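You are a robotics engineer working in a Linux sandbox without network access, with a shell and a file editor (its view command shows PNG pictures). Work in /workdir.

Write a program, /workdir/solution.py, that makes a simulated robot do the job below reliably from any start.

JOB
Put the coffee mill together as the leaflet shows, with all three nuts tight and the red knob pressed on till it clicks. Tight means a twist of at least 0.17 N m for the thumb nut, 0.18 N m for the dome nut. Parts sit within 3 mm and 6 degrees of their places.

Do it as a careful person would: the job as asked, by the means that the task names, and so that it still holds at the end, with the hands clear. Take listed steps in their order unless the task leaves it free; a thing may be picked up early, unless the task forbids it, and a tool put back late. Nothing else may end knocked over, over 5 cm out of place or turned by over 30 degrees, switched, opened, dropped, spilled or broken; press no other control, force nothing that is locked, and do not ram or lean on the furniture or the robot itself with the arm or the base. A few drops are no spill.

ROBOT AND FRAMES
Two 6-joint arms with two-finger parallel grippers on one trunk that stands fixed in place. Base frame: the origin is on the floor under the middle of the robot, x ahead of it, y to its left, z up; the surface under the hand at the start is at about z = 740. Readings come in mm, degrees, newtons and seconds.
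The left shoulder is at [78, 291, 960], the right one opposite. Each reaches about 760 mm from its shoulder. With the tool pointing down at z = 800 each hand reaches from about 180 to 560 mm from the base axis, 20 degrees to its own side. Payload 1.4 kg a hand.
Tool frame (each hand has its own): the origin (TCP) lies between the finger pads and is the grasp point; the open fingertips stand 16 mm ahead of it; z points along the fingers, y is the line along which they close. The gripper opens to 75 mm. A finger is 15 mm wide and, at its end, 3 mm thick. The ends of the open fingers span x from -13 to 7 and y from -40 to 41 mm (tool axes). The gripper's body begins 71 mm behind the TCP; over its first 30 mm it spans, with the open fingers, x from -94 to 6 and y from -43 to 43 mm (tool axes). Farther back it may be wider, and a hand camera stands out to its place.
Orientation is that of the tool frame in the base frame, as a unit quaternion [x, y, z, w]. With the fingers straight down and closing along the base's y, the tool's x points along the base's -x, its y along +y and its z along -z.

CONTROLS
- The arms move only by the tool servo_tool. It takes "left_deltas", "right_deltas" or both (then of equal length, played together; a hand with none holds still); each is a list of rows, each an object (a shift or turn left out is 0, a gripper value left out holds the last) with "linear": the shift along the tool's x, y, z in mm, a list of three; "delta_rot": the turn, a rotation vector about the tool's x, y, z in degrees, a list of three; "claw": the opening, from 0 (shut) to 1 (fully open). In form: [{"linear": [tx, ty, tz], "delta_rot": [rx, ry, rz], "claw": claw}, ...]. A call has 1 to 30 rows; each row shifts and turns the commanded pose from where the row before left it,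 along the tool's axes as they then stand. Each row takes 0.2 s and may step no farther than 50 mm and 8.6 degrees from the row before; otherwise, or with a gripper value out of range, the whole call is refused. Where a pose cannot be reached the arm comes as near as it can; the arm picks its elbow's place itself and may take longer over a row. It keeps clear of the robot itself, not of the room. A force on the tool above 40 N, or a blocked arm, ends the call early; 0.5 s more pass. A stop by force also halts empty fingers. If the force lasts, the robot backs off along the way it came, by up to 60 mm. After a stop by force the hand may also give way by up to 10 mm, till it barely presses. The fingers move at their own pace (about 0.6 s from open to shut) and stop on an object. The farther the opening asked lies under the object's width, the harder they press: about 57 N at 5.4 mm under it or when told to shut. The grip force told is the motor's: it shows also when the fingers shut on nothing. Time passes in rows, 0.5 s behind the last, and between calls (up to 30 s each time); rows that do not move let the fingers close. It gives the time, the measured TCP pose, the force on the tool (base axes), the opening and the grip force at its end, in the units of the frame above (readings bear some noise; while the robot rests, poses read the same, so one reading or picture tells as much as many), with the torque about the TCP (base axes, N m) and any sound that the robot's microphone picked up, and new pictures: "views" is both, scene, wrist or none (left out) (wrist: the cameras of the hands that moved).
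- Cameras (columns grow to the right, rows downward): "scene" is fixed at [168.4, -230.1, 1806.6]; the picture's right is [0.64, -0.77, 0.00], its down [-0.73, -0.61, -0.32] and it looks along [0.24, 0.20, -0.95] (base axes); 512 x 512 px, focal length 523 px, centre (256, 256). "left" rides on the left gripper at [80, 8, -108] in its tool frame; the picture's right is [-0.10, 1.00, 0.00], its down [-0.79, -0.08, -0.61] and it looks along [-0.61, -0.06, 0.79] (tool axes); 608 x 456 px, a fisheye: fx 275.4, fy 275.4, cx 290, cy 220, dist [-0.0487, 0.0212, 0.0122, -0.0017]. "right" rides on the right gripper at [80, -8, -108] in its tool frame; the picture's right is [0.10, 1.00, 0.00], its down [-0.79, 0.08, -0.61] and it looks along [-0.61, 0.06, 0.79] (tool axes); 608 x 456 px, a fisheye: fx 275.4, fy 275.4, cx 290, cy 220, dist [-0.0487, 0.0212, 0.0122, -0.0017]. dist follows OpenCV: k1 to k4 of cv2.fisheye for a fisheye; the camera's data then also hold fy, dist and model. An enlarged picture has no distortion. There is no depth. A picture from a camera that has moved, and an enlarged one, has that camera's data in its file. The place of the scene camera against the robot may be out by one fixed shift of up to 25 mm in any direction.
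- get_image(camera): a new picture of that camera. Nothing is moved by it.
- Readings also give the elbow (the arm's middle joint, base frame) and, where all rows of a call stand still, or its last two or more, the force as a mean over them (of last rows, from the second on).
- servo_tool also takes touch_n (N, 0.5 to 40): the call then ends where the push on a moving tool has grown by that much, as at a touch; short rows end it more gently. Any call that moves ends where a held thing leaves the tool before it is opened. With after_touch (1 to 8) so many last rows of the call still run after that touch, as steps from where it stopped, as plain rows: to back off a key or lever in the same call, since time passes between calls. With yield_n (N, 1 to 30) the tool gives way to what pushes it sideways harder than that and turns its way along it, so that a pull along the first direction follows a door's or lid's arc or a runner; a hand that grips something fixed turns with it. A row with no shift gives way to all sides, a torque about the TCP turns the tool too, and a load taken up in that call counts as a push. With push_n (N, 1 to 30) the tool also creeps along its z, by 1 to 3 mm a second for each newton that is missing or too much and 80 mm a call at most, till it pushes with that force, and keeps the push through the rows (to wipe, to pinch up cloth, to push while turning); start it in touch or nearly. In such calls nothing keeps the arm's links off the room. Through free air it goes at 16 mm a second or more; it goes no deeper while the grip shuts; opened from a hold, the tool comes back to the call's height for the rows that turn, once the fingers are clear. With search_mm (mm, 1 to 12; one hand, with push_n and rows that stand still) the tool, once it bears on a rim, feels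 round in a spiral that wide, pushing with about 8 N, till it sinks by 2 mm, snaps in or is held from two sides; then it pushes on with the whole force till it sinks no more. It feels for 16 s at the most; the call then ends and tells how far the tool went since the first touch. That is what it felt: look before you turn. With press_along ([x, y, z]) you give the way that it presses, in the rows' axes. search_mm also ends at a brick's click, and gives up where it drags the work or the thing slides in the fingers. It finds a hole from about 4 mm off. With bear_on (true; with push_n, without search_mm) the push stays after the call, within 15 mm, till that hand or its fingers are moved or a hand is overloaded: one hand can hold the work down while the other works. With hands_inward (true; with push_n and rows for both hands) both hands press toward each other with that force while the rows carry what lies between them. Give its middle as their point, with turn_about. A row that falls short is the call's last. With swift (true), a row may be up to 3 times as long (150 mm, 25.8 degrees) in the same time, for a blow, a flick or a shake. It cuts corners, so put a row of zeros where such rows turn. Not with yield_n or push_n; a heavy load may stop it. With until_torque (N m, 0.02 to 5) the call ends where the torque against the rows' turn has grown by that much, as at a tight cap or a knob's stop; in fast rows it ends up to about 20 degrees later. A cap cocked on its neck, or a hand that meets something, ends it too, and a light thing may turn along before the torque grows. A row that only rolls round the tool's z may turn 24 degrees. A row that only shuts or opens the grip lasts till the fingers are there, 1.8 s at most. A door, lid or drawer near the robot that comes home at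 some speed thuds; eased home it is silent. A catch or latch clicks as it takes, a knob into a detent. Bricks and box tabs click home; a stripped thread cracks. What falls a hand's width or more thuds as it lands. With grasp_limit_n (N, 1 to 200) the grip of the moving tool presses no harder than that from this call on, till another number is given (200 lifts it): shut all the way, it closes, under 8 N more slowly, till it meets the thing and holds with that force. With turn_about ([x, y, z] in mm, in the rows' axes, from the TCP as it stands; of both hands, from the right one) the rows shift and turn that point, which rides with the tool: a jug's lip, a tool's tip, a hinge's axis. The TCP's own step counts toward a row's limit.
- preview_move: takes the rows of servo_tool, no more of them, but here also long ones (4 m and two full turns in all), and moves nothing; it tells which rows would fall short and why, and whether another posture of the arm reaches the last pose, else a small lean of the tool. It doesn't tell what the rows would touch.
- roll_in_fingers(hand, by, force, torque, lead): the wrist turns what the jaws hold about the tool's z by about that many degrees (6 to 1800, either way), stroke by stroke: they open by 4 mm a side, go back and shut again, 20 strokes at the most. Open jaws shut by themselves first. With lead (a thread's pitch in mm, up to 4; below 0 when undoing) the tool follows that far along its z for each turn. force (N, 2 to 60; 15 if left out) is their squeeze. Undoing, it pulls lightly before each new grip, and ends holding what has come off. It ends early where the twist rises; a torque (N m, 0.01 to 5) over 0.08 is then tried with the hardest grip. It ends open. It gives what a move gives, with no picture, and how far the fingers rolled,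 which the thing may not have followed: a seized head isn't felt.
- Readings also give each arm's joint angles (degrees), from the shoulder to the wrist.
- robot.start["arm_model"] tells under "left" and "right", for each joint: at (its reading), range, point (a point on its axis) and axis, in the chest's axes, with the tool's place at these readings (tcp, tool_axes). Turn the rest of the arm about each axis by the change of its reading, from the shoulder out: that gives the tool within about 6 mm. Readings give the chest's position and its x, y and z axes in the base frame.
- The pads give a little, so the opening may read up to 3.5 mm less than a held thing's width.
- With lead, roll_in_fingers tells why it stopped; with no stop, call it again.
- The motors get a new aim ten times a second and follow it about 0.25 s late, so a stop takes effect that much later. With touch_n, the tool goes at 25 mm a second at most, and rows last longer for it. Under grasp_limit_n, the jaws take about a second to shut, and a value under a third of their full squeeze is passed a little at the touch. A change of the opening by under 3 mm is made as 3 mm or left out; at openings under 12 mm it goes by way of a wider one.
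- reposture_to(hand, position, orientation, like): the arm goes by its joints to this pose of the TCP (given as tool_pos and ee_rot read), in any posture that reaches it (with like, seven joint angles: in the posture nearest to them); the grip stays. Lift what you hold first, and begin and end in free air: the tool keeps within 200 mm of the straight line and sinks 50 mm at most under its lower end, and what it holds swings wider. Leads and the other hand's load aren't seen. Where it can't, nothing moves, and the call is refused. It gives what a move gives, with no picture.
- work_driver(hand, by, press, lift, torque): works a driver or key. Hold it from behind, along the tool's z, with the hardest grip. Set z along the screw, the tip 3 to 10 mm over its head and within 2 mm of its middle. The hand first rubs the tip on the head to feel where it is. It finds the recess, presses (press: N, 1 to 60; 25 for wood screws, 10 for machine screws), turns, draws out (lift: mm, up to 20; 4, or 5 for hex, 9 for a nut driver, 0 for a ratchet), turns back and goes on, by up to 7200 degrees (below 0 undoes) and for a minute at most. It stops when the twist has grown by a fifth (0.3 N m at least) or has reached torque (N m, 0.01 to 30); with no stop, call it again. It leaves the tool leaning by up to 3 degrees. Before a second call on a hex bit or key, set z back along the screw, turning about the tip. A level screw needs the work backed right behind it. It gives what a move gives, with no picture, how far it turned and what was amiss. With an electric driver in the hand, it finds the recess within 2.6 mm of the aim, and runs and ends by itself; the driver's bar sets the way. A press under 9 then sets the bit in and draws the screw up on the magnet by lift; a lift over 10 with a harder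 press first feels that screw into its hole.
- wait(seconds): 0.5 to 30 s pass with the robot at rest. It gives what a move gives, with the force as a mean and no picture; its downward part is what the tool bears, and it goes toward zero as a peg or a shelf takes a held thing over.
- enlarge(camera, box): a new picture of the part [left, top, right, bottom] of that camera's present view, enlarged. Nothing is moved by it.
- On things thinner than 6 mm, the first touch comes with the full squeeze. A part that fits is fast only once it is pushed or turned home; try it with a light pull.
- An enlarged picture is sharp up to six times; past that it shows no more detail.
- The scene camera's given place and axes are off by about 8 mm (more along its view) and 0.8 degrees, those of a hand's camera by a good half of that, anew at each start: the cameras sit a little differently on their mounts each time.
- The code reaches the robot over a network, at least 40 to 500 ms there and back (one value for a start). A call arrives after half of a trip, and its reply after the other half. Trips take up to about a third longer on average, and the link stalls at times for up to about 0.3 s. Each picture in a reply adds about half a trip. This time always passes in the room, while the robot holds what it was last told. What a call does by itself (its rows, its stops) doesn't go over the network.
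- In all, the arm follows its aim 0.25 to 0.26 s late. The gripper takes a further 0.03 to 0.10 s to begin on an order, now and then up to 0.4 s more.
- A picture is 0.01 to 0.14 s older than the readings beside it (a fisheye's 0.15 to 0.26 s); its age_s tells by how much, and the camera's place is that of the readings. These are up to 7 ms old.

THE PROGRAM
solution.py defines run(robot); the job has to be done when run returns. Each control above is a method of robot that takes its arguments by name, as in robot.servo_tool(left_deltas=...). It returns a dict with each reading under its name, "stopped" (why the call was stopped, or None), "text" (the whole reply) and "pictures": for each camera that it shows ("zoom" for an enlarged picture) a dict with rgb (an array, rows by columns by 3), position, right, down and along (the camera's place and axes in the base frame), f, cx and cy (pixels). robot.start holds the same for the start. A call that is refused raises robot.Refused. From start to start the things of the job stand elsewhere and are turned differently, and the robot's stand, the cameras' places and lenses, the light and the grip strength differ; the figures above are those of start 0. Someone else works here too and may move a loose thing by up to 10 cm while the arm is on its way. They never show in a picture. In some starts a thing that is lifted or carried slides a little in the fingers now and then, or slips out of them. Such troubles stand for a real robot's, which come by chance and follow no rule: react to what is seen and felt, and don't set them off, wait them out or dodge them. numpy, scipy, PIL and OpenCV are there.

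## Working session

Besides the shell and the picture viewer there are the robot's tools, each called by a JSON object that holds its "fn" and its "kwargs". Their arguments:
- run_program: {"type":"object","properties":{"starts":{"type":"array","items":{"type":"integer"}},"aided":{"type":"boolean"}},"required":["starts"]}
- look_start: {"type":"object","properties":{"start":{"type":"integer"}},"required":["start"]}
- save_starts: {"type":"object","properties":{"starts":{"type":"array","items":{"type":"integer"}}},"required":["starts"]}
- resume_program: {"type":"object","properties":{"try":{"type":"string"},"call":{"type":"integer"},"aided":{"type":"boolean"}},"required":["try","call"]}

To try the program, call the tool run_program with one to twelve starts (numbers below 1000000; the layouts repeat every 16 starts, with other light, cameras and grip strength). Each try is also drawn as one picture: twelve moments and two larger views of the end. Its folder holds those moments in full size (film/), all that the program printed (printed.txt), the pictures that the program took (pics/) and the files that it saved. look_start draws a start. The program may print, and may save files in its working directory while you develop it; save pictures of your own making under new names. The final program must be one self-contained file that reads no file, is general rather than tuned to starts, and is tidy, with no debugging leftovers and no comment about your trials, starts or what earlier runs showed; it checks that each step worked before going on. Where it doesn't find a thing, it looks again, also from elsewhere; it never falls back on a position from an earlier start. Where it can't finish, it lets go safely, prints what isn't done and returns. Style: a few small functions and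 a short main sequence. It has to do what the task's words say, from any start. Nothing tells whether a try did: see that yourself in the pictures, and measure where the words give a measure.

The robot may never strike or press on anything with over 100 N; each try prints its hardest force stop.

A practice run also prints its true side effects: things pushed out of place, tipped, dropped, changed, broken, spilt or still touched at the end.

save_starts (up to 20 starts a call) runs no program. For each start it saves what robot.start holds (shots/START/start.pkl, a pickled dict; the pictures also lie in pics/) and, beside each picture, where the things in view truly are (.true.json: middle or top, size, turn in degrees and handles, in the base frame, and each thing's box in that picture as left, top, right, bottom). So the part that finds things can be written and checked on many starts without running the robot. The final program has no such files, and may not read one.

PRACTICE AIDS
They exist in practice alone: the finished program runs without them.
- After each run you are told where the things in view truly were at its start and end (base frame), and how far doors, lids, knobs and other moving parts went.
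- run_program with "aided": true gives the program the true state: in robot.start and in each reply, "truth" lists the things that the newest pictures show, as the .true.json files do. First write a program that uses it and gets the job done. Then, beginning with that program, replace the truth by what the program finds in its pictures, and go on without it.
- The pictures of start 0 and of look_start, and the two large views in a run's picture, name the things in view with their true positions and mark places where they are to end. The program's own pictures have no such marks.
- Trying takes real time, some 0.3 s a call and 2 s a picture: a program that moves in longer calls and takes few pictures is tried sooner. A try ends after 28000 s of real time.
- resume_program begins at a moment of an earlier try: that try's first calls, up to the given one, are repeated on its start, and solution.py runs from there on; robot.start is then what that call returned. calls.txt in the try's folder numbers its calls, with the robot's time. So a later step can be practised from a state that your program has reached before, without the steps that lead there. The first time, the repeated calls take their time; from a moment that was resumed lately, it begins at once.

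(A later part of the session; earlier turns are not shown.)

View /workdir/runs/042_start80/film.png

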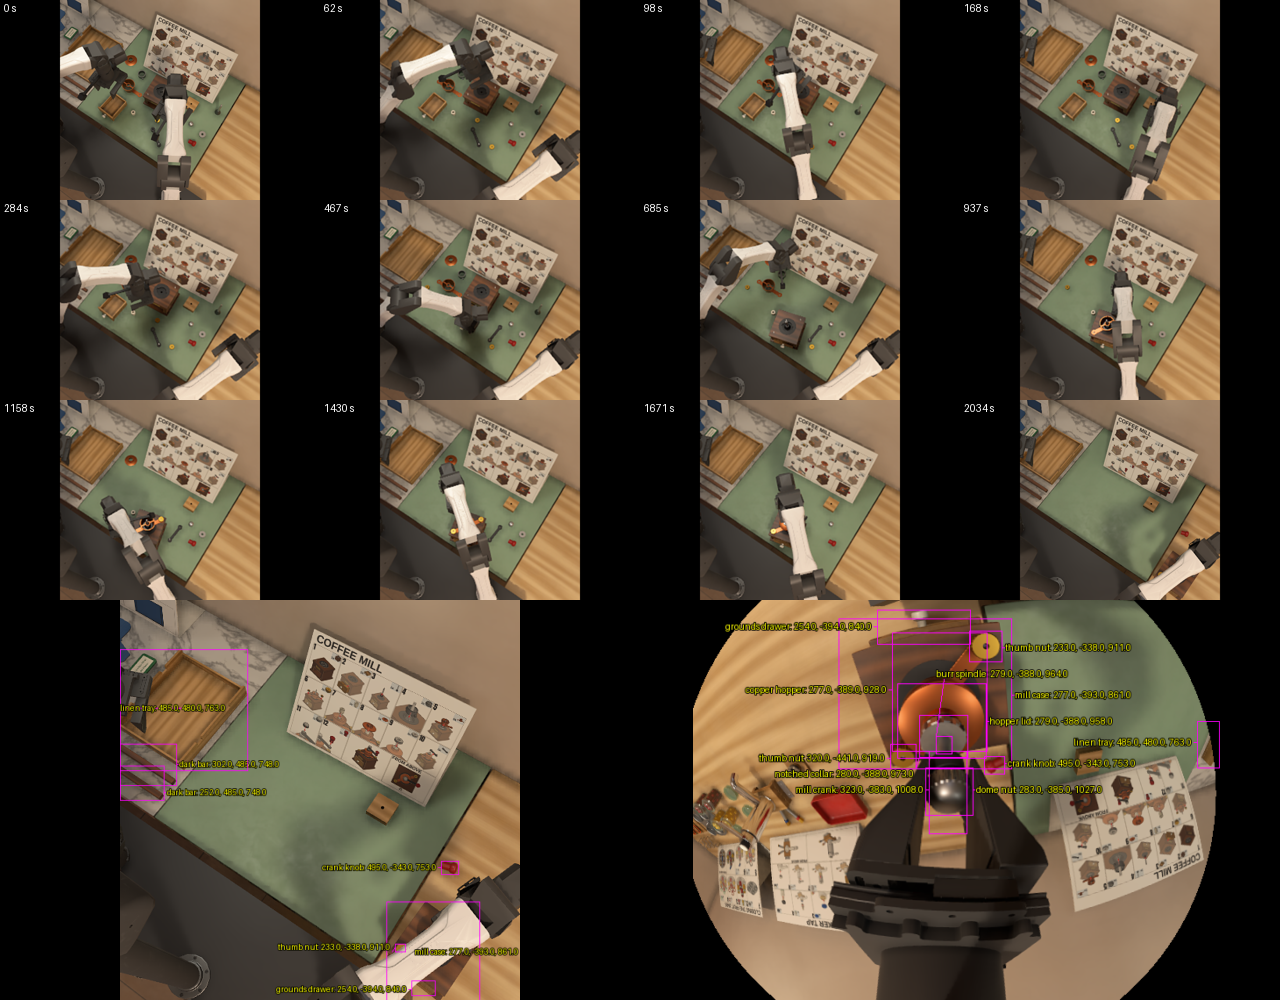

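```bash
cd /workdir; cat src/d_arm.py src/i_handling.py; sed -n 1,187p src/f_world.py
```

```text
# ---------------------------------------------------------------- one arm

# An arm's errors: joint offsets, give per N m, play, the place of its base and that of its camera.
USUAL_ERRORS = np.r_[np.zeros(6), 0, 0.055, 0.03, 0.28, 0.6, 0, 0.17, 0.06, 0.03, 0.03, 0.11, 0.07,
                     0, 0, -2, 0, -1.15, 0, np.zeros(6)]
ERROR_SPREAD = np.r_[0.8, 1, 1, 3.5, 2.5, 3, 0.001, 0.03, 0.06, 0.2, 0.3, 0.001, np.full(6, 0.035),
                     4, 4, 2, 0.35, 0.35, 0.1, 3, 3, 4, 0.35, 0.35, 0.35]
FRICTION = np.array([0.3, 1.15, 0.9, 0.85, 0.7, 0.6])
SUBSETS = [np.flatnonzero([n >> joint & 1 for joint in range(6)]) for n in range(1, 64)]
STIFFNESS = np.array([1.4, 1.4, 1.4, 0.165, 0.165, 0.165])
LAG = np.array([0, 0, 0, 0.45, 0.45, 0.45])  # by how many rows the wrist trails the other joints
OPEN, NO_LOAD = 75.0, (np.zeros(3), 0)


def camera_pose(picture):
    axes = np.array([picture["right"], picture["down"], picture["along"]]).T
    return frame(picture["position"], Rotation.from_matrix(axes).as_rotvec(degrees=True))


class Arm:
    """Moves a soft arm by its joints, against their friction, and tells where it truly is."""

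    def __init__(self, robot, side):
        self.robot, self.side, self.errors = robot, side, USUAL_ERRORS.copy()
        self.reply = robot.start
        self.joints = self.order = inverse(side, self.reading(robot.start))
        self.flank, self.drag = np.zeros(6), np.array([-FRICTION, FRICTION])
        self.width, self.load, self.busy = OPEN, NO_LOAD, False
        self.bound_for, self.haven, self.shunned, self.clicks = None, None, [], 0
        self.lens = robot.start["pictures"][side]
        self.mount = inv(self.reading(robot.start)) @ camera_pose(self.lens)
        self.fingers = inv(self.mount)

    def find_fingers(self, views):
        """Measures where the open fingers sit before the camera, in pictures with different backgrounds."""
        views = [View(self.lens, self.mount)] + [View(self.lens | {"rgb": view.rgb}, self.mount) for view in views]
        hand, holds = hand_shape(OPEN), within(5, 0.3)
        guesses = [frame(self.mount[:3, 2] * depth) for depth in range(-14, 15, 2)]
        poses = [seek(view, hand, guesses, 12, holds, tries=15, slack=0.7)[0] for view in views]
        pose, found = best(fit(views, hand, pose, holds) for pose in poses)
        log("fingers", self.side, found, pose[:3, 3], [round(norm(other[:3, 3] - pose[:3, 3]), 1) for other in poses])
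        if found < 0.6:
            raise Failed("the fingers are not to be seen")
        self.fingers = inv(self.mount) @ pose

    def reading(self, reply):
        rotation = Rotation.from_quat(reply[self.side + "_ee_rot"])
        return frame(reply[self.side + "_tool_pos"], rotation.as_rotvec(degrees=True))

    def camera(self, joints=None, flank=None, errors=None):
        joints, flank = self.joints if joints is None else joints, self.flank if flank is None else flank
        offset, give, play, base, mount = (self.errors if errors is None else errors).reshape(5, 6)
        true = joints + offset + give * own_weight(self.side, joints) - play * flank
        root = frame(shoulder(self.side))
        return root @ twist(base) @ inv(root) @ forward(self.side, true) @ self.mount @ twist(mount)

    def hand(self, joints=None, flank=None):
        return self.camera(joints, flank) @ self.fingers

    @property
    def pose(self):
        return self.hand()

    def body(self):
        return Thing("hand", self.pose, gripper(round(self.width)))

    def off_trunk(self, joints, width):
        """How much nearer to the trunk the robot would let the hand come."""
        return gap(apply(forward(self.side, joints), gripper(width).skin), TRUNK.solids) - 4

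    def solve(self, goal):
        """The joint readings at which the hand truly is at the goal."""
        aim = goal @ inv(self.hand()) @ forward(self.side, self.joints)
        for _ in range(3):
            joints = inverse(self.side, aim)
            if np.isnan(joints).any():
                break
            aim = aim @ inv(self.hand(joints, np.zeros(6))) @ goal
        return inverse(self.side, aim)

    def track(self, joints):
        play = USUAL_ERRORS[12:18]
        self.flank, self.joints = (self.flank + (joints - self.joints) / play).clip(-1, 1), joints

    def note(self, reply):
        self.track(inverse(self.side, self.reading(reply)))
        self.width, self.reply = reply[self.side + "_grip_width"], reply
        log("joints", self)

    def ask(self, control, **arguments):
        try:
            reply = getattr(self.robot, control)(**arguments)
        except self.robot.Refused as refusal:
            raise Failed(f"{control} was refused: {refusal}") from refusal
        self.clicks += any(sound in str(reply.get("heard")) for sound in ("click", "snap"))
        return reply

    def sag(self, joints):
        """How far the joints give under the load: a weight at a point of the hand."""
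        frames, (point, weight) = chain(self.side, joints), self.load
        return torques(frames, apply(frames[-1], point), [0, 0, -weight]) / STIFFNESS

    def send(self, orders, width=None, **options):
        """Plays commanded joint angles as rows, after setting the jaws to a width."""
        rows = [] if width is None else [{"claw": float(np.clip(width / OPEN, 0, 1))}]
        for order in (order - self.sag(order) for order in orders):
            first, whole = self.order, untwist(inv(forward(self.side, self.order)) @ forward(self.side, order))
            count = int(max(norm(whole[:3]) / 45, norm(whole[3:]) / (24 if options.get("swift") else 8))) + 1
            for k in range(1, count + 1):
                last, self.order = self.order, first + (order - first) * k / count
                step = untwist(inv(forward(self.side, last)) @ forward(self.side, self.order))
                rows.append({"linear": step[:3].tolist(), "delta_rot": step[3:].tolist()})
        for k in range(0, len(rows), 30):
            self.note(self.ask("servo_tool", **{self.side + "_deltas": rows[k:k + 30]}, **options))
            trouble = self.reply["stopped"] or any("out of reach" in key for key in self.reply) and "out of reach"
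            if trouble:
                self.order = self.joints
                self.resync()
                raise (Slipped if "left the tool" in trouble else Failed)(f"the {self.side} arm was held up: {trouble}")

    def follow(self, path, **options):
        """Leads the joints along a path, ahead of it by their friction and their lag."""
        orders, last, lead = [], self.joints, self.order + self.sag(self.joints) - self.joints
        if min(leeway(joints) for joints in path) < min(0, leeway(self.joints) - 1):
            raise Failed(f"the {self.side} arm can't reach there")
        for joints, following in zip(path, [*path[1:], path[-1]]):
            lead = (lead + 8 * (joints - last)).clip(*self.drag * 0.9)
            orders.append(joints + lead + LAG * (following - last) / 2)
            last = joints
        self.send(orders + [last + lead, last + lead, last + self.drag.mean(0)], **options)

    def short_of(self, goal):
        """The widest angle that a joint before the roll has to turn for the hand to be at the goal."""
        return np.nan_to_num(abs(self.solve(goal) - self.joints)[:5].max())

    def straight(self, goal, step=12):
        """The joint path of a straight line."""
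        start = self.hand()
        way = untwist(inv(start) @ goal)
        count = int(max(norm(way[:3]) / step, norm(way[3:]) / 5, self.short_of(goal) / 2.2)) + 1
        return [self.solve(between(start, goal, k / count)) for k in range(1, count + 1)]

    def way(self, pose, point, weights):
        """The weighted shift of a point of the hand and its turn, from here to a pose, in the room's axes."""
        now = self.pose
        return np.r_[apply(pose, point) - apply(now, point), untwist(pose @ inv(now))[3:]] * weights

    def nudge(self, goal, point, weights):
        """One pulse toward the goal, by the few joints that help most."""
        rates = slopes(lambda joints: self.way(self.hand(joints), point, weights), self.joints)
        wanted = self.way(goal, point, weights)
        options = []
        for subset in SUBSETS:
            step = np.zeros(6)
            step[subset] = np.linalg.lstsq(rates[:, subset], wanted, rcond=None)[0]
            scatter = (0.09 * FRICTION ** 0.5 * (step != 0) + 0.15 * abs(step)) * norm(rates, axis=0)
            options.append((norm(wanted - rates @ step) ** 2 + norm(scatter) ** 2, tuple(step)))
        step, before = np.array(min(options)[1]), self.joints
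        way_of, up = np.sign(step), (step > 0).astype(int)
        step += (way_of - self.flank) * abs(way_of) * self.errors[12:18]
        rest = self.drag.mean(0)
        pulse = before + step + np.where(way_of, 1.1 * self.drag[up, range(6)], rest)
        self.send([pulse, pulse, before + step + rest])
        short = (before + step - self.joints) * abs(way_of)
        stuck = way_of * (abs(self.joints - before) < 0.05)
        self.drag[up, range(6)] += (0.4 * short + 0.03 * stuck).clip(-0.2, 0.2)
        self.drag = self.drag.clip([-2.2 * FRICTION, 0.2 * FRICTION], [-0.2 * FRICTION, 2.2 * FRICTION])

    def settle(self, goal, tolerance, point=(0, 0, 0), weights=(1, 1, 1, 0.5, 0.5, 0.5)):
        """Nudges the hand till this point of it is where the goal has it."""
        if self.short_of(goal) > 1.5:
            self.move(goal)
        if self.short_of(goal) > 4:
            raise Failed(f"the {self.side} hand has caught on something")
        for _ in range(8):
            if norm(self.way(goal, point, weights)) < tolerance:
                break
            self.nudge(goal, point, weights)

    def move(self, goal, tolerance=None):
        self.follow(self.straight(goal))
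        if tolerance:
            self.settle(goal, tolerance)

    def relax(self):
        """Stops pushing."""
        self.send([self.joints + self.drag.mean(0)])

    def jaws(self, width):
        self.send([], width)

    def resync(self):
        """Makes the robot's commanded pose the present one, as rows add up small errors."""
        pose = forward(self.side, self.joints)
        with suppress(Failed):
            self.note(self.ask("reposture_to", hand=self.side, position=pose[:3, 3].tolist(),
                               orientation=Rotation.from_matrix(pose[:3, :3]).as_quat().tolist(),
                               like=self.reply[self.side + "_joint angles"]))
            self.order = inverse(self.side, pose)

    def look(self, place=None, radius=0):
        """A picture from the hand's camera: all of it, or enlarged to so many mm round a place."""
        camera = self.camera()
        if place is None:
            picture = self.ask("get_image", camera=self.side)["pictures"][self.side]
        else:
            middle = View(self.lens, camera).project(np.array(place, float)).clip(50, (558, 406))
            half = np.clip(self.lens["f"] * np.arctan2(radius, norm(place - camera[:3, 3])), 50, 170)
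            box = np.r_[middle - half, middle + half].clip(0, (608, 456, 608, 456))
            picture = self.ask("enlarge", camera=self.side, box=[int(edge) for edge in box])["pictures"]["zoom"]
        view = View(picture, camera, hand_shape(round(self.width)).placed(self.pose))
        view.arm, view.joints, view.flank = self, self.joints, self.flank
        return view


def swing(start, goal, step=4.0):
    """The joint path that turns all joints evenly."""
    count = int(abs(goal - start).max() / step) + 1
    return [start + (goal - start) * k / count for k in range(1, count + 1)]
# ---------------------------------------------------------------- taking hold and letting go

ROUND, ALONG, ACROSS = range(0, 360, 15), (0, 180), (90, 270)
# kind: where it is pinched, how far the fingertips go past that, its width there, the hand's headings on it
GRIPS = {
    "case": [((0, y, 96), 4, 45, ALONG) for y in (-44.3, 44.3)] + [((x, 0, 96), 4, 45, ACROSS) for x in (-44.3, 44.3)],
    "drawer": [((x, -3.8, 38), 8, 8, ALONG) for x in (-20, 20)] + [((x, 48, 31), 8, 5, ACROSS) for x in (-40.6, 40.6)]
    + [((0, 103, 31), 8, 5, ALONG)],
    "spindle": [((0, 0, 63), 5, 10, ROUND), ((0, 0, 46), 6, 10, ()), ((0, 0, 80), 4, 10, ())],
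    "ring burr": [((0, 0, 18), 3.5, 42, ROUND)],
    "hopper": [((0, 0, 40), 7, 66, ROUND)], "thumb nut": [((0, 0, 8.7), 4.7, 24, ROUND)],
    "bush": [((0, 0, 19), 6, 21, ROUND)], "lid": [((0, 0, 9.5), 4, 30, ROUND)],
    "collar": [((0, 0, 4.5), 3, 34, ROUND)],
    "crank": [((0, 0, 6), 4, 22, (0, 160, 180, 200))] + [((x, 0, 4), 3, 12, ALONG) for x in (30, 58)]
    + [((82, 0, 18), 7, 6, range(0, 360, 30))],
    "dome nut": [((0, 0, 5), 3.5, 26, ROUND)], "knob": [((0, 0, 27), 9, 27, ROUND)],
}
WEIGHTS = {"case": 8.5, "drawer": 1.0, "hopper": 0.7, "spindle": 0.5, "crank": 0.4}
TILTS = (0, 8, 16, 24, 32, 40, 48, -8, -16, -24, -32)
TIPPING_TILTS = (-36, -30, -24, 42, 48, 54)
SPARE, SPINDLE_TIP, EASY = 14, 192, 0.35


class Lost(Failed):
    """A part is not where it should be."""

    def __init__(self, part, why):
        super().__init__(f"the {part.kind} {why}")
        part.astray = True


def pinching(place, yaw, tilt):
    """The tool pose whose fingertips reach down to a place."""
    forward_by = np.clip(tilt / 10, -3.5, 3.5)
    corner = (6.5 - abs(forward_by)) * abs(np.sin(np.radians(tilt)))
    return above(pointing(place, yaw, tilt) @ shift(-forward_by, 0, -16), corner)


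def upright(pose):
    return lean(pose) < 20


def slant(hand):
    """How far the fingers are from pointing down."""
    return 180 - lean(hand)


def hover(part):
    """The way up from a part to where the fingers are clear of it and of the spindle."""
    on_spindle = part.mounted() and norm(part.local[:2, 3]) < 20
    height = 70 if part.kind == "spindle" else max(40, (SPINDLE_TIP + 12 - part.local[2, 3]) * on_spindle)
    return np.array([0, 0, height])


def opening_for(kind, width):
    """How wide the fingers are on their way to a part; the spindle topples at a touch."""
    return min(OPEN, width + SPARE * (2.2 if kind == "spindle" else 1))


class Grip:
    """A hand's pose on a part."""

    def __init__(self, arm, pose, width, kind=None):
        self.arm, self.pose, self.width, self.opening = arm, pose, width, opening_for(kind, width)

    def ease(self, bench, pose, way, but):
        """How well the open hand gets to the part at a pose, coming along a way; at 0 it can't."""
        hands = [frame(way * share) @ pose @ self.pose for share in (0, 0.4, 1)]
        if any(leeway(inverse(self.arm.side, above(hand, -15))) < -10 for hand in hands[::2]):
            return 0
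        skin = gripper(self.opening).skin
        height = apply(hands[0], skin)[:, 2] - MAT - np.where(skin[:, 2] < -20, 6, -4)
        if height.min() < 0:
            return 0
        postures = [self.arm.solve(hand) for hand in hands[::2]]
< truncated lines 296-423 >
..., bench.case.pose, others, mill)])
    log("refit", Thing("mill", bench.case.pose, mill), view, pose, found, others)
    if found < 0.45:
        raise Lost(bench.case, "is not where it was")
    bench.case.put(pose)


def see_held(bench, view, part):
    """Measures how a part sits in the fingers, where it may have slid or turned; tells whether it was seen."""
    arm, others = part.carrier, bench.solids([part])
    if arm.width < 3:
        raise Lost(part, "has left the fingers")
    pose, found = refit(view, part.shape, part.pose, within(2, (1.5, 1.5, 3)), 8, others)
    if found < 0.8:
        slips = [arm.pose @ frame((0, 0, z), (0, pitch, roll)) @ part.local
                 for z, pitch, roll in product((-3, 0, 3, 6, 10), range(-24, 25, 8), (-10, 0, 10))]
        slipped, score = seek(view, part.shape, slips, 10, within(3, 3), others, 6, 1.2)
        log("slipped", part, view, slipped, score, others)
        if score > found + 0.08:
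            pose, found = slipped, score
    log("refit", part, view, pose, found, others)
    if found > 0.4:
        part.seen_at(pose)
    return found > 0.4


def locate(bench, arm, part, reach):
    """Looks at a part before the fingers and notes where it lies."""
    if part.mounted():
        return part.seat.see(arm.look(part.middle(), part.reach + 60), 3)
    view = arm.look(part.middle(), part.reach + reach + 8)
    if part is bench.case:
        return see_mill(bench, view)
    others, height = bench.solids([part, *bench.named("kerb"), *bench.named("leaflet")]), 1.5 + slant(arm.pose) / 16
    pose, found = fit_lying(view, part.shape, part.pose, reach, others, height)
    if found < 0.8:
        pose, found = best([(pose, found), refit(view, part.shape, part.pose, lying(part.pose, height), reach, others)])
    if part.kind == "ring burr":
        spins = (pose @ turn(z=yaw) for yaw in range(-90, 90, 6))
        fits = [fit([view], part.shape, spin, lying(spin, height), 1, others) for spin in spins]
        pose, found = best([(pose, found + 0.04), *fits])
    log("locate", part, view, pose, found, others)
    if found + likeness(view, part.kind, pose, others) / 3 > 0.48:
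        part.seen_at(pose)
    elif likeness(view, part.kind, part.pose, others) > -1:
        raise Lost(part, "is not where it was")


def approach(bench, part, grip):
    """Brings the open fingers round a part."""
    arm, clear = grip.arm, hover(part)[2]

    def hand(height):
        return above(part.pose @ grip.pose, height)

    arm.jaws(grip.opening)
    bench.travel(arm, hand(clear))
    arm.resync()
    locate(bench, arm, part, 12)
    arm.move(hand(clear), 2.5)
    arm.move(hand(3), 6)
    locate(bench, arm, part, 5)
    arm.settle(hand(0), 1.2)


def take(bench, part, grip):
    """Takes hold of a part."""
    arm = grip.arm
    approach(bench, part, grip)
    arm.jaws(0)
    log("shut", part.kind, arm.width, untwist(inv(part.pose @ grip.pose) @ arm.pose))
    if not grip.width - 6 < arm.width < grip.width + 3:
        arm.jaws(grip.opening)
        raise Lost(part, "was missed by the fingers")
    part.put(part.pose, arm)
    arm.load = (apply(part.local, part.centre), WEIGHTS.get(part.kind, 0))


def pick_up(bench, part, grip):
    arm, height = grip.arm, hover(part)[2] if part.mounted() else 20
    take(bench, part, grip)
    arm.move(above(arm.pose, height))
    see_held(bench, arm.look(part.middle(), part.reach + 15), part)


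def let_go(arm, part, way, carrier=None):
    pose, arm.load = part.pose, NO_LOAD
    arm.relax()
    arm.jaws(opening_for(part.kind, arm.width))
    part.put(pose, carrier)
    arm.move(frame(way) @ arm.pose)


def set_down(bench, part, goal):
    """Stands a held part on the mat."""
    arm, part.seat = part.carrier, None
    bench.travel(arm, above(goal @ inv(part.local), 25))
    see_held(bench, arm.look(part.middle(), part.reach + 15), part)
    arm.move(above(goal @ inv(part.local), 4))
    arm.settle(above(goal @ inv(part.local), 4), 1.5, part.local[:3, 3], (0.3, 0.3, 0.7, 1, 1, 0.1))
    arm.move(above(goal @ inv(part.local), -2))
    let_go(arm, part, hover(part))
    part.put(at_rest(part, goal))
    locate(bench, arm, part, 20)


def make_room(bench, part):
    """Moves the nearest neighbour of a part that no grip serves for."""
    for neighbour in sorted(bench.loose(), key=lambda thing: norm(thing.middle() - part.middle())):
        if neighbour is not part and neighbour.gap(part.skin()) < 40:
            if plan := shifting(bench, neighbour):
                return carry(bench, neighbour, plan)


def carry(bench, part, plan):
    """Picks a part up, unless it is held, and sets it down as planned."""
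    if plan is None:
        if part.carrier is None:
            make_room(bench, part)
            raise Lost(part, "lies where no grip serves")
        raise Failed(f"there is no place to set the {part.kind} down")
    grip, goal = plan
    log("carry", part.kind, grip.arm.side, slant(part.pose @ grip.pose), slant(goal @ grip.pose), goal[:3, 3], lean(goal))
    if part.carrier is not grip.arm:
        pick_up(bench, part, grip)
    set_down(bench, part, goal)


def fetch(bench, part, goals, way, usable):
    """Picks a part up by a grip that serves at one of the goals, shifting or righting it first if need be."""
    def onward(pose, least):
        tilts = TILTS if upright(pose) else TIPPING_TILTS
        pairs = rated(bench, part, pose, filter(usable, grips(bench, part, pose, tilts)))
        return choose(bench, part, pairs, goals, way, least) or not upright(pose) and righting(bench, part, pose)

    def next_move(least):
        detours = islice(shiftings(bench, part, goals[0][:3, 3], least), 24)
        return onward(part.pose, least) or next((plan for plan in detours if onward(plan[1], least)), None)

    for count in range(5):
        plan = count == 0 and next_move(EASY) or next_move(0) or next(shiftings(bench, part, goals[0][:3, 3]), None)
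        if plan and any(plan[1] is goal for goal in goals):
            log("fetch", part.kind, plan[0].arm.side, slant(part.pose @ plan[0].pose))
            pick_up(bench, part, plan[0])
            return plan[1]
        carry(bench, part, plan)
    raise Failed(f"the {part.kind} can't be got hold of the right way")
# ---------------------------------------------------------------- the things, and moving among them

HEIGHTS = (0, 30, 60, 100, 150, 200)
VANTAGES = ((0, 160), (15, 165), (30, 185), (45, 225), (55, 330))  # a looking hand's tilt and distance


class Thing:
    """A shape that lies on the mat, or rides on a hand or on the case."""

    def __init__(self, kind, pose, shape=None):
        self.kind, self.shape, self.carrier, self.local = kind, shape or SHAPES[kind], None, pose
        self.reach, self.centre = self.shape.radius(), self.shape.middle()
        self.seat, self.fitted, self.astray = None, False, False

    @property
    def pose(self):
        return self.local if self.carrier is None else self.carrier.pose @ self.local

    def put(self, pose, carrier=None):
        self.carrier, self.local = carrier, pose if carrier is None else inv(carrier.pose) @ pose

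    def seen_at(self, pose):
        """Notes where it was seen; a round thing's spin doesn't show."""
        spin = untwist(inv(self.pose) @ pose)[5] * (self.kind not in PERIODS)
        self.put(pose @ turn(z=-spin), self.carrier)

    def mounted(self):
        return isinstance(self.carrier, Thing)

    def middle(self):
        return apply(self.pose, self.centre)

    def skin(self):
        return apply(self.pose, self.shape.skin)

    def solids(self):
        return self.shape.placed(self.pose)

    def gap(self, points):
        """Roughly the least distance of the points from it, up to 40 mm."""
        points = apply(inv(self.pose), points)
        near = points[(abs(points - self.centre) < self.shape.skin.max(0) - self.centre + 40).all(1)]
        return min(gap(near, self.shape.solids), 40) if len(near) else 40


def bearing(arm, place):
    return heading(place[:2] - shoulder(arm.side)[:2])


def lookout(arm, inward=-20, distance=240):
    """A high posture, turned toward the middle by so many degrees; by default out of the way."""
    yaw = -SIDES[arm.side] * inward
    place = apply(frame(shoulder(arm.side), (0, 0, yaw)), (distance, 0, 80))
    return inverse(arm.side, pointing(place, yaw, 10))


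def raised(arm, joints, height):
    """The posture with the tool so much higher, leaning and drawn back as far as that needs."""
    pose = forward(arm.side, joints)
    inward = unit((shoulder(arm.side) - pose[:3, 3]) * [1, 1, 0])
    height = min(height, max(0, 1080 - pose[2, 3]))
    for back in range(0, 240 if height else 0, 10):
        leaning = about(pose[:3, 3], np.cross((0, 0, 1), inward) * min(back, 40) / 4) @ pose
        higher = inverse(arm.side, frame(inward * max(0, back - 40) + [0, 0, height]) @ leaning)
        if leeway(higher) > 2:
            return higher
    return joints


def arches(arm, goal):
    """Ever higher joint paths to a goal."""
    for height in HEIGHTS:
        rungs = np.linspace(0, height, height // 50 + 2)
        up, down = ([raised(arm, end, rung) for rung in rungs] for end in (arm.joints, goal))
        stops = up + down[::-1]
        steps = [joints for a, b in zip(stops, stops[1:]) if norm(b - a) > 0.01 for joints in swing(a, b)]
        yield np.array([arm.joints, *steps[:-1], goal])


def swerved(path, step, chance):
    """The path with a random swerve round one of its steps."""
    before, after = np.minimum(chance.integers(2, 20, 2), (step, len(path) - 1 - step))
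    bump = np.interp(range(len(path)), [step - before, step, step + after], [0, 1, 0])
    swerve = np.outer(bump, chance.normal(0, chance.uniform(0.3, 1.6) * min(before, after), 6))
    return (path + swerve).clip(np.minimum(path, RANGES[:, 0] + 3), np.maximum(path, RANGES[:, 1] - 3))


class Bench:
    """Knows where everything is and moves the arms clear of it."""

    def __init__(self, arms, case):
        self.arms, self.case, self.trunk = arms, Thing("case", case), Thing("trunk", np.eye(4), TRUNK)
        self.things, self.bounds, self.reserved = [self.case, self.trunk], None, np.zeros(GRID.shape[:2], bool)
        self.last_seen, self.mishaps = self.case.middle(), 0

    def named(self, kind):
        return [thing for thing in self.things if thing.kind == kind]

    def fitted(self, *kinds):
        return [thing for kind in kinds for thing in self.named(kind) if thing.fitted]

    def loose(self):
        return [thing for thing in self.things if thing.kind in KIT and thing.carrier is None]

    def carried(self, carrier):
        return [thing for thing in self.things if thing.carrier is carrier]

    def inside(self, margin):
        """The cells that lie on the mat by this margin."""
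        return (abs(GRID[..., :2] - self.bounds.mean(0)) < np.ptp(self.bounds, axis=0) / 2 - margin).all(2)

    def other(self, arm):
        return self.arms[1 - self.arms.index(arm)]

    def obstacles(self, but):
        """The things, and a hand that holds the work."""
        return [thing for thing in self.things if thing not in but] + [arm.body() for arm in self.arms if arm.busy]

    def solids(self, but=()):
        return [planes for thing in self.obstacles(but) for planes in thing.solids()]

    def room(self, points, but=()):
        return min(thing.gap(points) for thing in self.obstacles(but))

    def crowding(self, arm, path):
        """At each step of a path, by what share the hand and its load have less room than they should."""
        load, hands = self.carried(arm), np.array([arm.hand(joints) for joints in path])
        skin = np.vstack([arm.body().shape.skin] + [apply(thing.local, thing.shape.skin) for thing in load])
        room = np.array([min(self.room(points, load), points[:, 2].min() - MAT, arm.off_trunk(joints, round(arm.width)))
                         for joints, points in zip(path, (apply(hand, skin) for hand in hands))])
        places = hands[:, :3, 3]
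        wanted = np.minimum(*(room[end] - 1 + 0.15 * norm(places - places[end], axis=1) for end in (0, -1)))
        return (wanted.clip(None, 20) - room).clip(0) / wanted.clip(3, 20)

    def route(self, arm, goal):
        """A joint path over or round whatever is in the way."""
        def trouble(route):
            return route[0].max() + route[0].sum() / 10

        routes, chance = [], np.random.default_rng(self.mishaps)
        for path in arches(arm, goal):
            routes.append((self.crowding(arm, path), path))
            if not routes[-1][0].any():
                return path[1:]
        for count in range(240):
            routes.sort(key=trouble)
            if routes[0][0].max() < 0.3 + count / 400:
                break
            rank = chance.integers(len(routes)) // 2
            crowding, path = routes[rank]
            path = swerved(path, crowding.argmax(), chance)
            routes[rank] = min(routes[rank], (self.crowding(arm, path), path), key=trouble)
        log("route", arm.side, count, routes[0][0].max())
        return routes[0][1][1:]

    def park(self, arm):
        arm.haven = None
        if abs(arm.joints - lookout(arm)).max() > 6:
            arm.follow(self.route(arm, lookout(arm)))

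    def travel(self, arm, goal):
        """Takes a hand through free air to a pose or to joint angles, with the other one out of the way."""
        goal = arm.solve(goal) if goal.ndim == 2 else goal
        if leeway(goal) < 0:
            raise Failed(f"the {arm.side} arm can't reach there")
        if not self.other(arm).busy:
            self.park(self.other(arm))
        arm.bound_for, arm.haven = arm.hand(goal), None
        arm.follow(self.route(arm, goal))
        arm.haven = arm.pose

    def watch(self, place, radius, but=(), aside=0):
        """Takes a camera to where it sees a place, if it can from so far aside, and gives its picture."""
        points = place + np.array([(0, 0, 25), (25, 0, 5), (-25, 0, 5), (0, 25, 5), (0, -25, 5), (0, 0, 60)])
        options, solids, aside = [], self.solids(but), (aside + 40 * self.mishaps) % 80
        for arm, by, (tilt, away) in product(self.arms, (0, -40, 40), VANTAGES):
            pose = pointing(place, bearing(arm, place) + by, tilt) @ shift(z=-away)
            if not arm.busy and leeway(inverse(arm.side, pose)) > 0 and leeway(arm.solve(pose)) > 3:
                seen = 1 - hidden(points, apply(pose, arm.mount[:3, 3]), solids).mean()
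                room = min(self.room(apply(pose, gripper(OPEN).skin)), arm.off_trunk(arm.solve(pose), OPEN) + 10)
                options.append((seen - tilt / 200 - abs(abs(by) - aside) / 400 - norm(arm.pose[:3, 3] - place) / 2000
                                - max(0, 25 - room), arm, pose))
        if not options:
            raise Failed("no camera gets there")
        _, arm, pose = max(options, key=lambda option: option[0])
        self.travel(arm, pose)
        return arm.look(place + (0, 0, 20), radius)
```

```bash
cd /workdir && cat dev/around.py; for s in 80 88 91; do echo == $s; ls runs/042_start$s | head; done; head -c 1500 runs/042_start91/calls.txt; echo; tail -n 14 runs/042_start91/calls.txt | cut -c1-260; echo; grep -n -i "reach" runs/042_start88/calls.txt runs/042_start80/calls.txt | cut -c1-260 | head -20; cat dev/mock2.py | head -150
```

```text
import glob,os,cv2,numpy as np,sys
def info(s):
    run=f'/workdir/runs/{s}'
    L=[l.split() for l in open(run+'/calls.txt')]
    calls=[int(l[0]) for l in L if l[-1] in('get_image','enlarge')]
    pics=sorted([f for f in glob.glob(run+'/pics/*.png') if not os.path.basename(f).startswith('000')],key=lambda f:int(os.path.basename(f).split('_')[0]))
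    return L,list(zip(calls,pics))
if len(sys.argv)==2:
    L,P=info(sys.argv[1]); print(sys.argv[1],[ (l[0],l[1]) for l,m in zip(L,L[1:]) if l[-1]==m[-1]=='reposture_to'])
else:
    ims=[]
    for a in sys.argv[2:]:
        s,n=a.split(':'); L,P=info(sys.argv[1]+'_start'+s); k=max(i for i,(c,f) in enumerate(P) if c<int(n))
        row=[]
        for c,f in P[k-3:k+3]:
            im=cv2.imread(f)[::-1,::-1]; im=cv2.resize((255*(im/255.)**.7).astype(np.uint8),(300,300),interpolation=cv2.INTER_AREA)
            cv2.putText(im,f'{s}:{c}',(3,18),0,.6,(0,255,255),2); row.append(im)
        ims.append(np.hstack(row))
    cv2.imwrite('m.png',np.vstack(ims))
== 80
calls.txt
film
film.png
pics
printed.txt
solution.py
== 88
calls.txt
film
film.png
pics
printed.txt
solution.py
== 91
calls.txt
film
film.png
pics
printed.txt
solution.py
1 4.6 s servo_tool
2 8.5 s servo_tool
3 10.2 s servo_tool
4 10.6 s get_image
5 13.8 s servo_tool
6 14.2 s get_image
7 17.5 s servo_tool
8 17.9 s get_image
9 22.4 s servo_tool
10 25.2 s servo_tool
11 25.6 s get_image
12 28.7 s servo_tool
13 29.2 s get_image
14 32.5 s servo_tool
15 32.9 s get_image
16 37.5 s servo_tool
17 47.5 s servo_tool
18 47.9 s enlarge
19 52.2 s servo_tool
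20 52.6 s enlarge
21 58.5 s servo_tool
22 58.9 s enlarge
23 63.3 s servo_tool
24 63.7 s enlarge
25 69.1 s servo_tool
26 69.5 s enlarge
27 75.0 s servo_tool
28 75.5 s enlarge
29 82.5 s servo_tool
30 88.1 s servo_tool
31 88.5 s enlarge
32 93.5 s servo_tool
33 93.9 s enlarge
34 101.9 s servo_tool
35 102.4 s enlarge
36 108.1 s servo_tool
37 108.5 s enlarge
38 113.6 s servo_tool
39 114.0 s enlarge
40 119.1 s servo_tool
41 119.5 s enlarge
42 125.8 s servo_tool
43 134.9 s servo_tool
44 135.3 s get_image
45 138.8 s servo_tool
46 139.3 s get_image
47 142.8 s servo_tool
48 143.2 s get_image
49 146.5 s servo_tool
50 146.9 s get_image
51 151.7 s servo_tool
52 154.4 s servo_tool
53 154.8 s get_image
54 158.4 s servo_tool
55 158.8 s get_image
56 162.3 s servo_tool
57 162.7 s get_image
58 166.0 s servo_tool
59 166.4 s get_image
60 172.3 s servo_tool
61 172.7 s enlarge
62 182.4 s servo_tool
63 182.7 s enlarge
64 190.2 s servo_tool
65 190.6 s enlarge
66 199.9 s servo_tool
67 205.8 s servo_tool
68 206.2 s enlarge
69 217.6 s servo_tool
70 221.0 s servo_tool
71 221.4 s enlarge
72 229.2 s servo_tool
73 229.7 s enlarge
74 238
912 2107.7 s reposture_to
913 2109.2 s reposture_to
914 2110.4 s servo_tool
915 2111.4 s reposture_to
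916 2112.9 s reposture_to
917 2114.0 s servo_tool
918 2115.1 s reposture_to
919 2116.5 s reposture_to
920 2117.6 s servo_tool
921 2118.7 s reposture_to
922 2120.2 s reposture_to
923 2121.3 s servo_tool
924 2122.5 s reposture_to
925 2127.2 s servo_tool

# makes the first tries miss, to run through the retries
import mock
from mock import *
low=Fitting.lower; n={}
def lower(s,h,e,*a):
    r=low(s,h,e,*a); k=(id(s),h); n[k]=n.get(k,0)+1
    if s.part.kind in('lid','hopper') and h>3 and n[k]<4: print('  miss',s.part.kind,s.aside.round(1),s.seat.miss()[:3].round(1)); return False
    return r
Fitting.lower=lower
tt=Screwing.turn_to
def turn_to(s,angle,height,pace=15,**o):
    if pace==7 and height<3 and n.setdefault(id(s),0)<2: n[id(s)]+=1; height=9; print('  nut miss',s.nut.kind,s.seat.miss()[:3].round(1))
    tt(s,angle,height,pace,**o)
Screwing.turn_to=turn_to
lv=Fitting.leave
def leave(s):
    if s.part.kind=='hopper': print('  hopper in case',(inv(s.bench.case.pose)@s.part.pose)[:3,3].round(1))
    lv(s)
Fitting.leave=leave
go(int(sys.argv[1]))
```

```bash
cd /workdir && sed -n 55,186p src/i_handling.py; sed -n 95,162p src/a_geometry.py; cat dev/mock.py
```

```text
def opening_for(kind, width):
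    """How wide the fingers are on their way to a part; the spindle topples at a touch."""
    return min(OPEN, width + SPARE * (2.2 if kind == "spindle" else 1))


class Grip:
    """A hand's pose on a part."""

    def __init__(self, arm, pose, width, kind=None):
        self.arm, self.pose, self.width, self.opening = arm, pose, width, opening_for(kind, width)

    def ease(self, bench, pose, way, but):
        """How well the open hand gets to the part at a pose, coming along a way; at 0 it can't."""
        hands = [frame(way * share) @ pose @ self.pose for share in (0, 0.4, 1)]
        if any(leeway(inverse(self.arm.side, above(hand, -15))) < -10 for hand in hands[::2]):
            return 0
        skin = gripper(self.opening).skin
        height = apply(hands[0], skin)[:, 2] - MAT - np.where(skin[:, 2] < -20, 6, -4)
        if height.min() < 0:
            return 0
        postures = [self.arm.solve(hand) for hand in hands[::2]]
        spare = min(map(leeway, postures)) - 2
        if spare < 0:
            return 0
        room = min([bench.room(apply(hand, skin), but) for hand in hands]
                   + [self.arm.off_trunk(joints, self.opening) for joints in postures]) - 2
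        failures = sum(norm(untwist(inv(shunned) @ hands[-1])) < 25 for shunned in self.arm.shunned)
        margin = np.clip(min(spare / 12, room / 6, height.min() / 4), 0, 1)
        return margin ** 0.5 * (1 - slant(hands[0]) / 100) / (1 + failures)

    def sight(self, bench, pose, way, but):
        """Less than 1 if something would stand between the camera and the part, on the way or at the end."""
        hand = pose @ self.pose
        eye = apply(hand, self.arm.mount[:3, 3])
        clear = [bench.room(np.linspace(eye + back, hand[:3, 3], 14)[2:-2], but) > 0 for back in (way, 0)]
        return np.where(clear, 1, (0.4, 0.6)).prod()


def grips(bench, part, pose, tilts=TILTS):
    """The grips that a part's own shape leaves free when it lies at a pose."""
    floor = apply(pose, part.shape.skin)[:, 2].min() + 1.5
    floor += 2.5 * (floor > MAT + 50 and not part.mounted())  # it has fallen onto the case
    for site, depth, width, yaws in GRIPS[part.kind]:
        place = apply(pose, site) - (0, 0, depth)
        place[2] = max(place[2], floor)
        along, yaws = (pose[:3, 0], yaws) if abs(pose[2, 2]) > 0.7 else (pose[:3, 2], ALONG)
        skin = gripper(opening_for(part.kind, width)).skin
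        for yaw, tilt in product(yaws, tilts):
            hand = inv(pose) @ pinching(place, heading(along) + yaw, tilt)
            if part.kind == "case" or gap(apply(hand, skin[skin[:, 2] > -60]), part.shape.solids) > 1:
                yield from (Grip(arm, hand, width, part.kind) for arm in bench.arms)


def rated(bench, part, pose, candidates):
    """The grips that serve at a pose, the easiest first."""
    setting = (bench, pose, hover(part), [part, *bench.carried(part)])
    pairs = [(ease * grip.sight(*setting), grip) for grip in candidates if (ease := grip.ease(*setting)) > 0]
    return sorted(pairs, key=lambda pair: -pair[0])


def choose(bench, part, pairs, goals, way, least=0):
    """The best of the rated grips that also serves at one of the goals, and that goal."""
    def worth(grip, goal):
        roll = wrap(heading((goal @ grip.pose)[:3, 1]) - 90 - bearing(grip.arm, goal[:3, 3]))
        return grip.ease(bench, goal, way, [part, *bench.carried(part)]) * (1 - abs(roll) / 2000)

    plan = None
    for ease, grip in pairs if goals else ():
        if ease > least:
            there, goal = max(((worth(grip, goal), goal) for goal in goals), key=lambda option: option[0])
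            if there > least:
                least, plan = 1.05 * min(ease, there), (grip, goal)
    return plan


def free_places(bench, part, toward):
    """Places on the mat with room for a part, those handy for the arms and near a point first."""
    taken = footprint([thing.skin() for thing in bench.things if thing not in (part, bench.trunk)]) | bench.reserved
    room = depth_of(~taken & bench.inside(0) & (GRID[..., 0] > bench.trunk.pose[0, 3] + 170)) - LOOKS[part.kind][0]
    reach = np.minimum(*(norm(GRID[..., :2] - shoulder(side)[:2], axis=2) for side in SIDES))
    cost = (0.2 * norm(GRID[..., :2] - toward[:2], axis=2) + 2 * (45 - room).clip(0) + 1.5 * (reach - 400).clip(0)
            + 1.5 * (270 - reach).clip(0) + (250 - GRID[..., 0]).clip(0) + 999 * (room < 12))
    for _ in range(16):
        place = GRID.reshape(-1, 3)[cost.argmin()] - (0, 0, 3)
        cost[norm(GRID - place, axis=2) < 35] = np.inf
        yield place


def placings(bench, part, stance, place):
    """The poses with this stance over a place in which a part touches nothing."""
    stance = frame(-apply(stance, part.centre)) @ stance
    stance = shift(z=-apply(stance, part.shape.skin)[:, 2].min()) @ stance
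    poses = [frame(place, (0, 0, yaw)) @ stance for yaw in range(0, 360, 20)]
    clouds = (apply(pose, part.shape.skin) for pose in poses)
    return [pose for pose, points in zip(poses, clouds)
            if bench.room(points, [part]) > 12 and not bench.reserved[cells(points)].any()]


def level(pose):
    """The pose with its small lean taken out."""
    return frame(pose[:3, 3], (0, 0, heading(pose[:3, 0]))) if upright(pose) else pose


def at_rest(part, pose):
    """The pose into which a part settles on the mat from this one."""
    tip = min(np.abs(LOOKS[part.kind][2]) - lean(pose), key=abs)
    pose = about(apply(pose, part.centre), unit(np.cross((0, 0, 1), pose[:3, 2])) * tip) @ pose
    return above(pose, MAT - apply(pose, part.shape.skin)[:, 2].min())


def shiftings(bench, part, toward, least=0):
    """Plans to set a part down elsewhere, as it lies."""
    if part.carrier in bench.arms:
        pairs = [(1, Grip(part.carrier, inv(part.local), round(part.carrier.width), part.kind))]
    else:
        pairs = rated(bench, part, part.pose, grips(bench, part, part.pose))
    for place in free_places(bench, part, toward) if pairs else ():
        goals = placings(bench, part, at_rest(part, part.pose), place)
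        while plan := choose(bench, part, pairs, goals, hover(part), least):
            yield plan
            goals = [goal for goal in goals if norm(untwist(inv(goal) @ plan[1])[3:]) > 30
                     and (part.kind in PERIODS or not upright(goal))]


def shifting(bench, part):
    """A plan to set a part down on free ground nearby."""
    return next(shiftings(bench, part, part.middle()), None)


def righting(bench, part, pose):
    """A plan to tip a part from a pose toward upright: from upside down onto its side, from there onto its foot."""
    wanted = 0 if lean(pose) < 135 else 90


def slopes(function, at, step=1e-3):
    """The Jacobian of a function by differences."""
    value = function(at)
    return np.stack([(function(at + step * d) - value) / step for d in np.eye(len(at))], -1)


# ---------------------------------------------------------------- kinematics

SIDES = {"left": 1, "right": -1}
RANGES = np.array([[-80, 80], [-88, 118], [20, 175], [-88, 88], [-82, 82], [-118, 118]], float)
AXES = (2, 1, 1, 1, 0, 2)
LINKS = ([0, 0, 0], [20, 0, 0], [0, 0, 264], [245, 0, 60], [0, 0, -74], [0, 0, 0])
ZEROS = (0, 0, -90, -90, 0, 0)
FLANGE = frame((-44, 0, -166.3), (0, 180, 0))
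MASSES = ((1, [0, 0, 132], 1.2), (2, [120, 0, 50], 1.0), (3, [20, 0, -40], 0.45), (4, [0, 0, -10], 0.4),
          (5, [0, 0, -70], 0.7))


def shoulder(side):
    return np.array([60.0, 300.0 * SIDES[side], 960.0])


def chain(side, joints):
    """The frames of the six joints and of the tool."""
    frames = [frame(shoulder(side))]
    for link, axis, zero, angle in zip(LINKS, AXES, ZEROS, joints):
        frames.append(frames[-1] @ frame(link, np.eye(3)[axis] * (angle + zero)))
    return np.array(frames[1:] + [frames[-1] @ FLANGE])


def forward(side, joints):
    return chain(side, joints)[-1]


def inverse(side, pose):
    """The joint angles for a tool pose; not-a-number where it is too far."""
    wrist = pose @ inv(FLANGE)
    swing = heading(wrist[:3, 3] - shoulder(side))
    wrist = turn(z=-swing) @ frame(-shoulder(side)) @ wrist
    pitch, bend, roll = Rotation.from_matrix(wrist[:3, :3]).as_euler("YXZ", degrees=True)
    x, _, z = wrist[:3, 3] - apply(turn(y=pitch), LINKS[4]) - LINKS[1]
    upper, fore = norm(LINKS[2]), norm(LINKS[3])
    cosine = (x * x + z * z - upper ** 2 - fore ** 2) / (2 * upper * fore)
    if abs(cosine) > 1:
        return np.full(6, np.nan)
    knee = np.arccos(cosine)
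    lift = heading([z, x]) - heading([upper + fore * cosine, fore * np.sin(knee)])
    elbow = np.degrees(knee) + heading(LINKS[3][::2])
    return np.array([swing, lift, elbow, pitch + 180 - lift - elbow, bend, roll])


def leeway(joints):
    """How far the joints are from their limits."""
    return np.nan_to_num(np.minimum(joints - RANGES[:, 0], RANGES[:, 1] - joints).min(), nan=-99)


def torques(frames, place, force, moment=(0, 0, 0)):
    """The joint torques (N m) of a force at a place and a moment."""
    axes = frames[np.arange(6), :3, AXES]
    return ((np.cross(place - frames[:6, :3, 3], force) / 1000 + moment) * axes).sum(1)


def own_weight(side, joints):
    frames = chain(side, joints)
    return sum(torques(frames, apply(frames[link], at), [0, 0, -9.81 * mass]) * (np.arange(6) <= link)
               for link, at, mass in MASSES)
"""kinematic mock: checks the planning logic on the saved layouts"""
import os; os.environ['OMP_NUM_THREADS']=os.environ['OPENBLAS_NUM_THREADS']='1'
from dev import *
import dev, lay
class Mock:
    class Refused(Exception): pass
    def __init__(s,S):
        s.start=load(f'/workdir/shots/{S}/start.pkl'); s.r=dict(s.start); s.r['text']=''; s.r['stopped']=None; s.t=0; s.expect=0; s.b=None; s.hits=set()
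        s.T={k:frame(s.start[k+'_tool_pos'],Rotation.from_quat(s.start[k+'_ee_rot']).as_rotvec(degrees=True)) for k in SIDES}
    def reply(s):
        for k in SIDES:
            T=s.T[k]; a=[a for a in s.b.arms if a.side==k][0]; q=inverse(k,T); T=forward(k,q+a.sag(q+a.sag(q+a.sag(q)))) if a.load[1] else T
            s.r[k+'_tool_pos']=T[:3,3]; s.r[k+'_ee_rot']=Rotation.from_matrix(T[:3,:3]).as_quat(); s.r[k+'_ft_torque']=[0,0,.4]
        return dict(s.r)
    def reposture_to(s,**k): s.t+=1.5; return s.reply()
    def servo_tool(s,**k):
        s.t+=.7
        for side in SIDES:
            a=[a for a in s.b.arms if a.side==side][0]
            for row in k.get(side+'_deltas',[]):
                s.t+=.2
                if 'claw' in row: s.r[side+'_grip_width']=max(row['claw']*75,s.expect if row['claw']*75<s.expect else 0)
                if 'linear' in row:
                    s.T[side]=s.T[side]@frame(row['linear'],row['delta_rot']); q=inverse(side,s.T[side])
                    if leeway(q)<0: s.hits.add(('LIMIT',side))
                    elif CHECK:
                        q=q+a.sag(q+a.sag(q+a.sag(q))); H=a.hand(q); load=s.b.carried(a); P=apply(H,gripper(round(s.r[side+'_grip_width'])).skin)
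                        for t in s.b.things:
                            if t in load: continue
                            g=t.gap(P)
                            if g<-1.5 and not(t.kind=='crank' and s.r[side+'_grip_width']<31 and norm(apply(inv(t.pose),H[:3,3])[:2])>50) and not(t.kind in('thumb nut','dome nut','drawer') and t.carrier) and not(t is s.b.case and s.r[side+'_grip_width']>40 and abs(apply(inv(t.pose),H[:3,3])[2]-110)<15): s.hits.add(('hand',t.kind,round(g)))
                            for l in load:
                                if t.carrier is None and t is not s.b.case and t.gap(apply(H@l.local,l.shape.skin))<0: s.hits.add((l.kind,t.kind))
        return s.reply()
CHECK=len(sys.argv)>2
def layout(S,arms,robot):
    ts=lay.things(S); back={v:k for k,v in NAMES.items()}
    t=[t for t in ts if t['name']=='mill case'][0]; b=Bench(arms,true_pose('case',t)); robot.b=b
    LY=frame((0,0,12.9),(0,78,0))@shift(z=-20)
    for t in ts:
        k=back.get(t['name'])
        if k=='knob': b.things.append(Thing(k,resting(k,(*t['centre'][:2],MAT),t['yaw']+90,78)))
        elif k and k!='case': b.things.append(Thing(k,true_pose(k,t)))
        elif t['name']=='spindle rest': b.things.append(Thing('block',true_pose('b',t)))
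    if not b.named('block'): b.things.append(Thing('block',on_mat(535,-128)))
    bx,by=b.named('block')[0].pose[:2,3]; mid=by+150; fx=bx+65
    b.things.append(Thing('leaflet',on_mat(fx,mid+54*(S==2)),Shape().solid([(x,y,z) for x,z in((0,0),(-4,8),(130,268),(195,0)) for y in(-215,215)])))
    b.bounds=np.array([[max(158,fx-400),mid-325],[fx+195,mid+325]])
    b.things.append(Thing('kerb',on_mat(0,mid+325+165),Shape().block((100,800),(-150,150),(0,50))))
    return b
def go(S):
    mill.FRICTION=np.full(6,.01)
    robot=Mock(S); Arm.find_fingers=lambda s:None
    arms=[Arm(robot,s) for s in SIDES]; b=layout(S,arms,robot)
    def look(s,*a): robot.t+=.5
    Arm.look=look
    for n in('locate','see_mill','see_spindle','see_square','see_crank','find_case'): setattr(mill,n,lambda *a:True)
    mill.see_held=lambda *a:1
    def see(s,view,span,*a):
        s.part.put(s.part.pose,s.base if s.part.kind=='knob' else b.case)
        if s.part.kind=='crank': s.part.put(drooping(s.pose(0,yaw=s.miss()[5]))[2],b.case)
    Seat.see=see
    def see_nut(s):
        s.nut.put(s.seat.pose(s.height),b.case)
        if s.nut.kind=='dome nut' and s.height<1: c=b.named('crank')[0]; c.local=frame((0,0,172),(0,0,heading(c.local[:3,0])))
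    Screwing.see_nut=see_nut
    def take_(bench,part,grip): robot.expect=0; grip.arm.jaws(grip.opening); robot.expect=grip.width; take(bench,part,grip)
    mill.take=take_
    if not hasattr(Fitting,'hand0'):
        Fitting.hand0=Fitting.hand; Fitting.hand=lambda s,h,*a,**k: s.hand0(max(h,0),*a,**k)
    out=[]
    def lg(tag,*a):
        if tag=='stand': out.append(f'STAND{np.round(a[0]).astype(int)}{a[1]:.0f}{"=" if a[2] else ""}{a[3]}')
        if tag=='carry': out.append(f'carry:{a[0]}/{a[1][0]}{a[2]:.0f}>{a[3]:.0f}@{np.round(a[4][:2]).astype(int)}')
        if tag=='fetch': out.append(f'{a[0][:5]}/{a[1][0]}{a[2]:.0f}')
        if tag=='skim': out.append(f'skim/{a[0][0]}{a[2]:.0f}x{a[1]}')
        if tag=='push': out.append(f'push/{a[0][0]}{a[1]:.0f}^{a[2]:.0f}')
        if tag=='press': b.arms[0].clicks=b.arms[1].clicks=1
        if tag=='steadying': out.append(f'hold{a[0][0]:.2f}')
        if tag=='forked': out.append(f'fork{a[0]:.0f}^{a[1][4]:.0f}')
        if tag=='crank' and abs(a[1])>5: out.append(f'crank{a[1]:.0f}')
        if tag=='ends': out.append(f'<{a[0][0]-a[0][1]}>')
        if tag=='route' and a[1]>0: out.append(f'route{a[1]}!{a[2]:.2f}')
    mill.log=lg; t0=time.process_time()
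    for a in arms: a.follow(swing(a.joints,lookout(a)))
    for kind,step in (mill.STEPS+((None,None),))[:int(os.environ.get('N',99))]:
        if kind and not [p for p in b.loose() if p.kind==kind]: out.append('no '+kind); continue
        try: assemble(b,kind,step) if kind else last_touches(b)
        except Failed as e: out.append('!!'+str(e)+str([f.name for f in traceback.extract_tb(e.__traceback__)][1:])); break
        if robot.hits: out.append('HIT'+str(sorted(robot.hits))); robot.hits=set()
    print(S,' '.join(out),f'| sim {robot.t:.0f} cpu {time.process_time()-t0:.0f}',flush=True)
if __name__=='__main__':
    for S in eval(sys.argv[1]): go(S)
```

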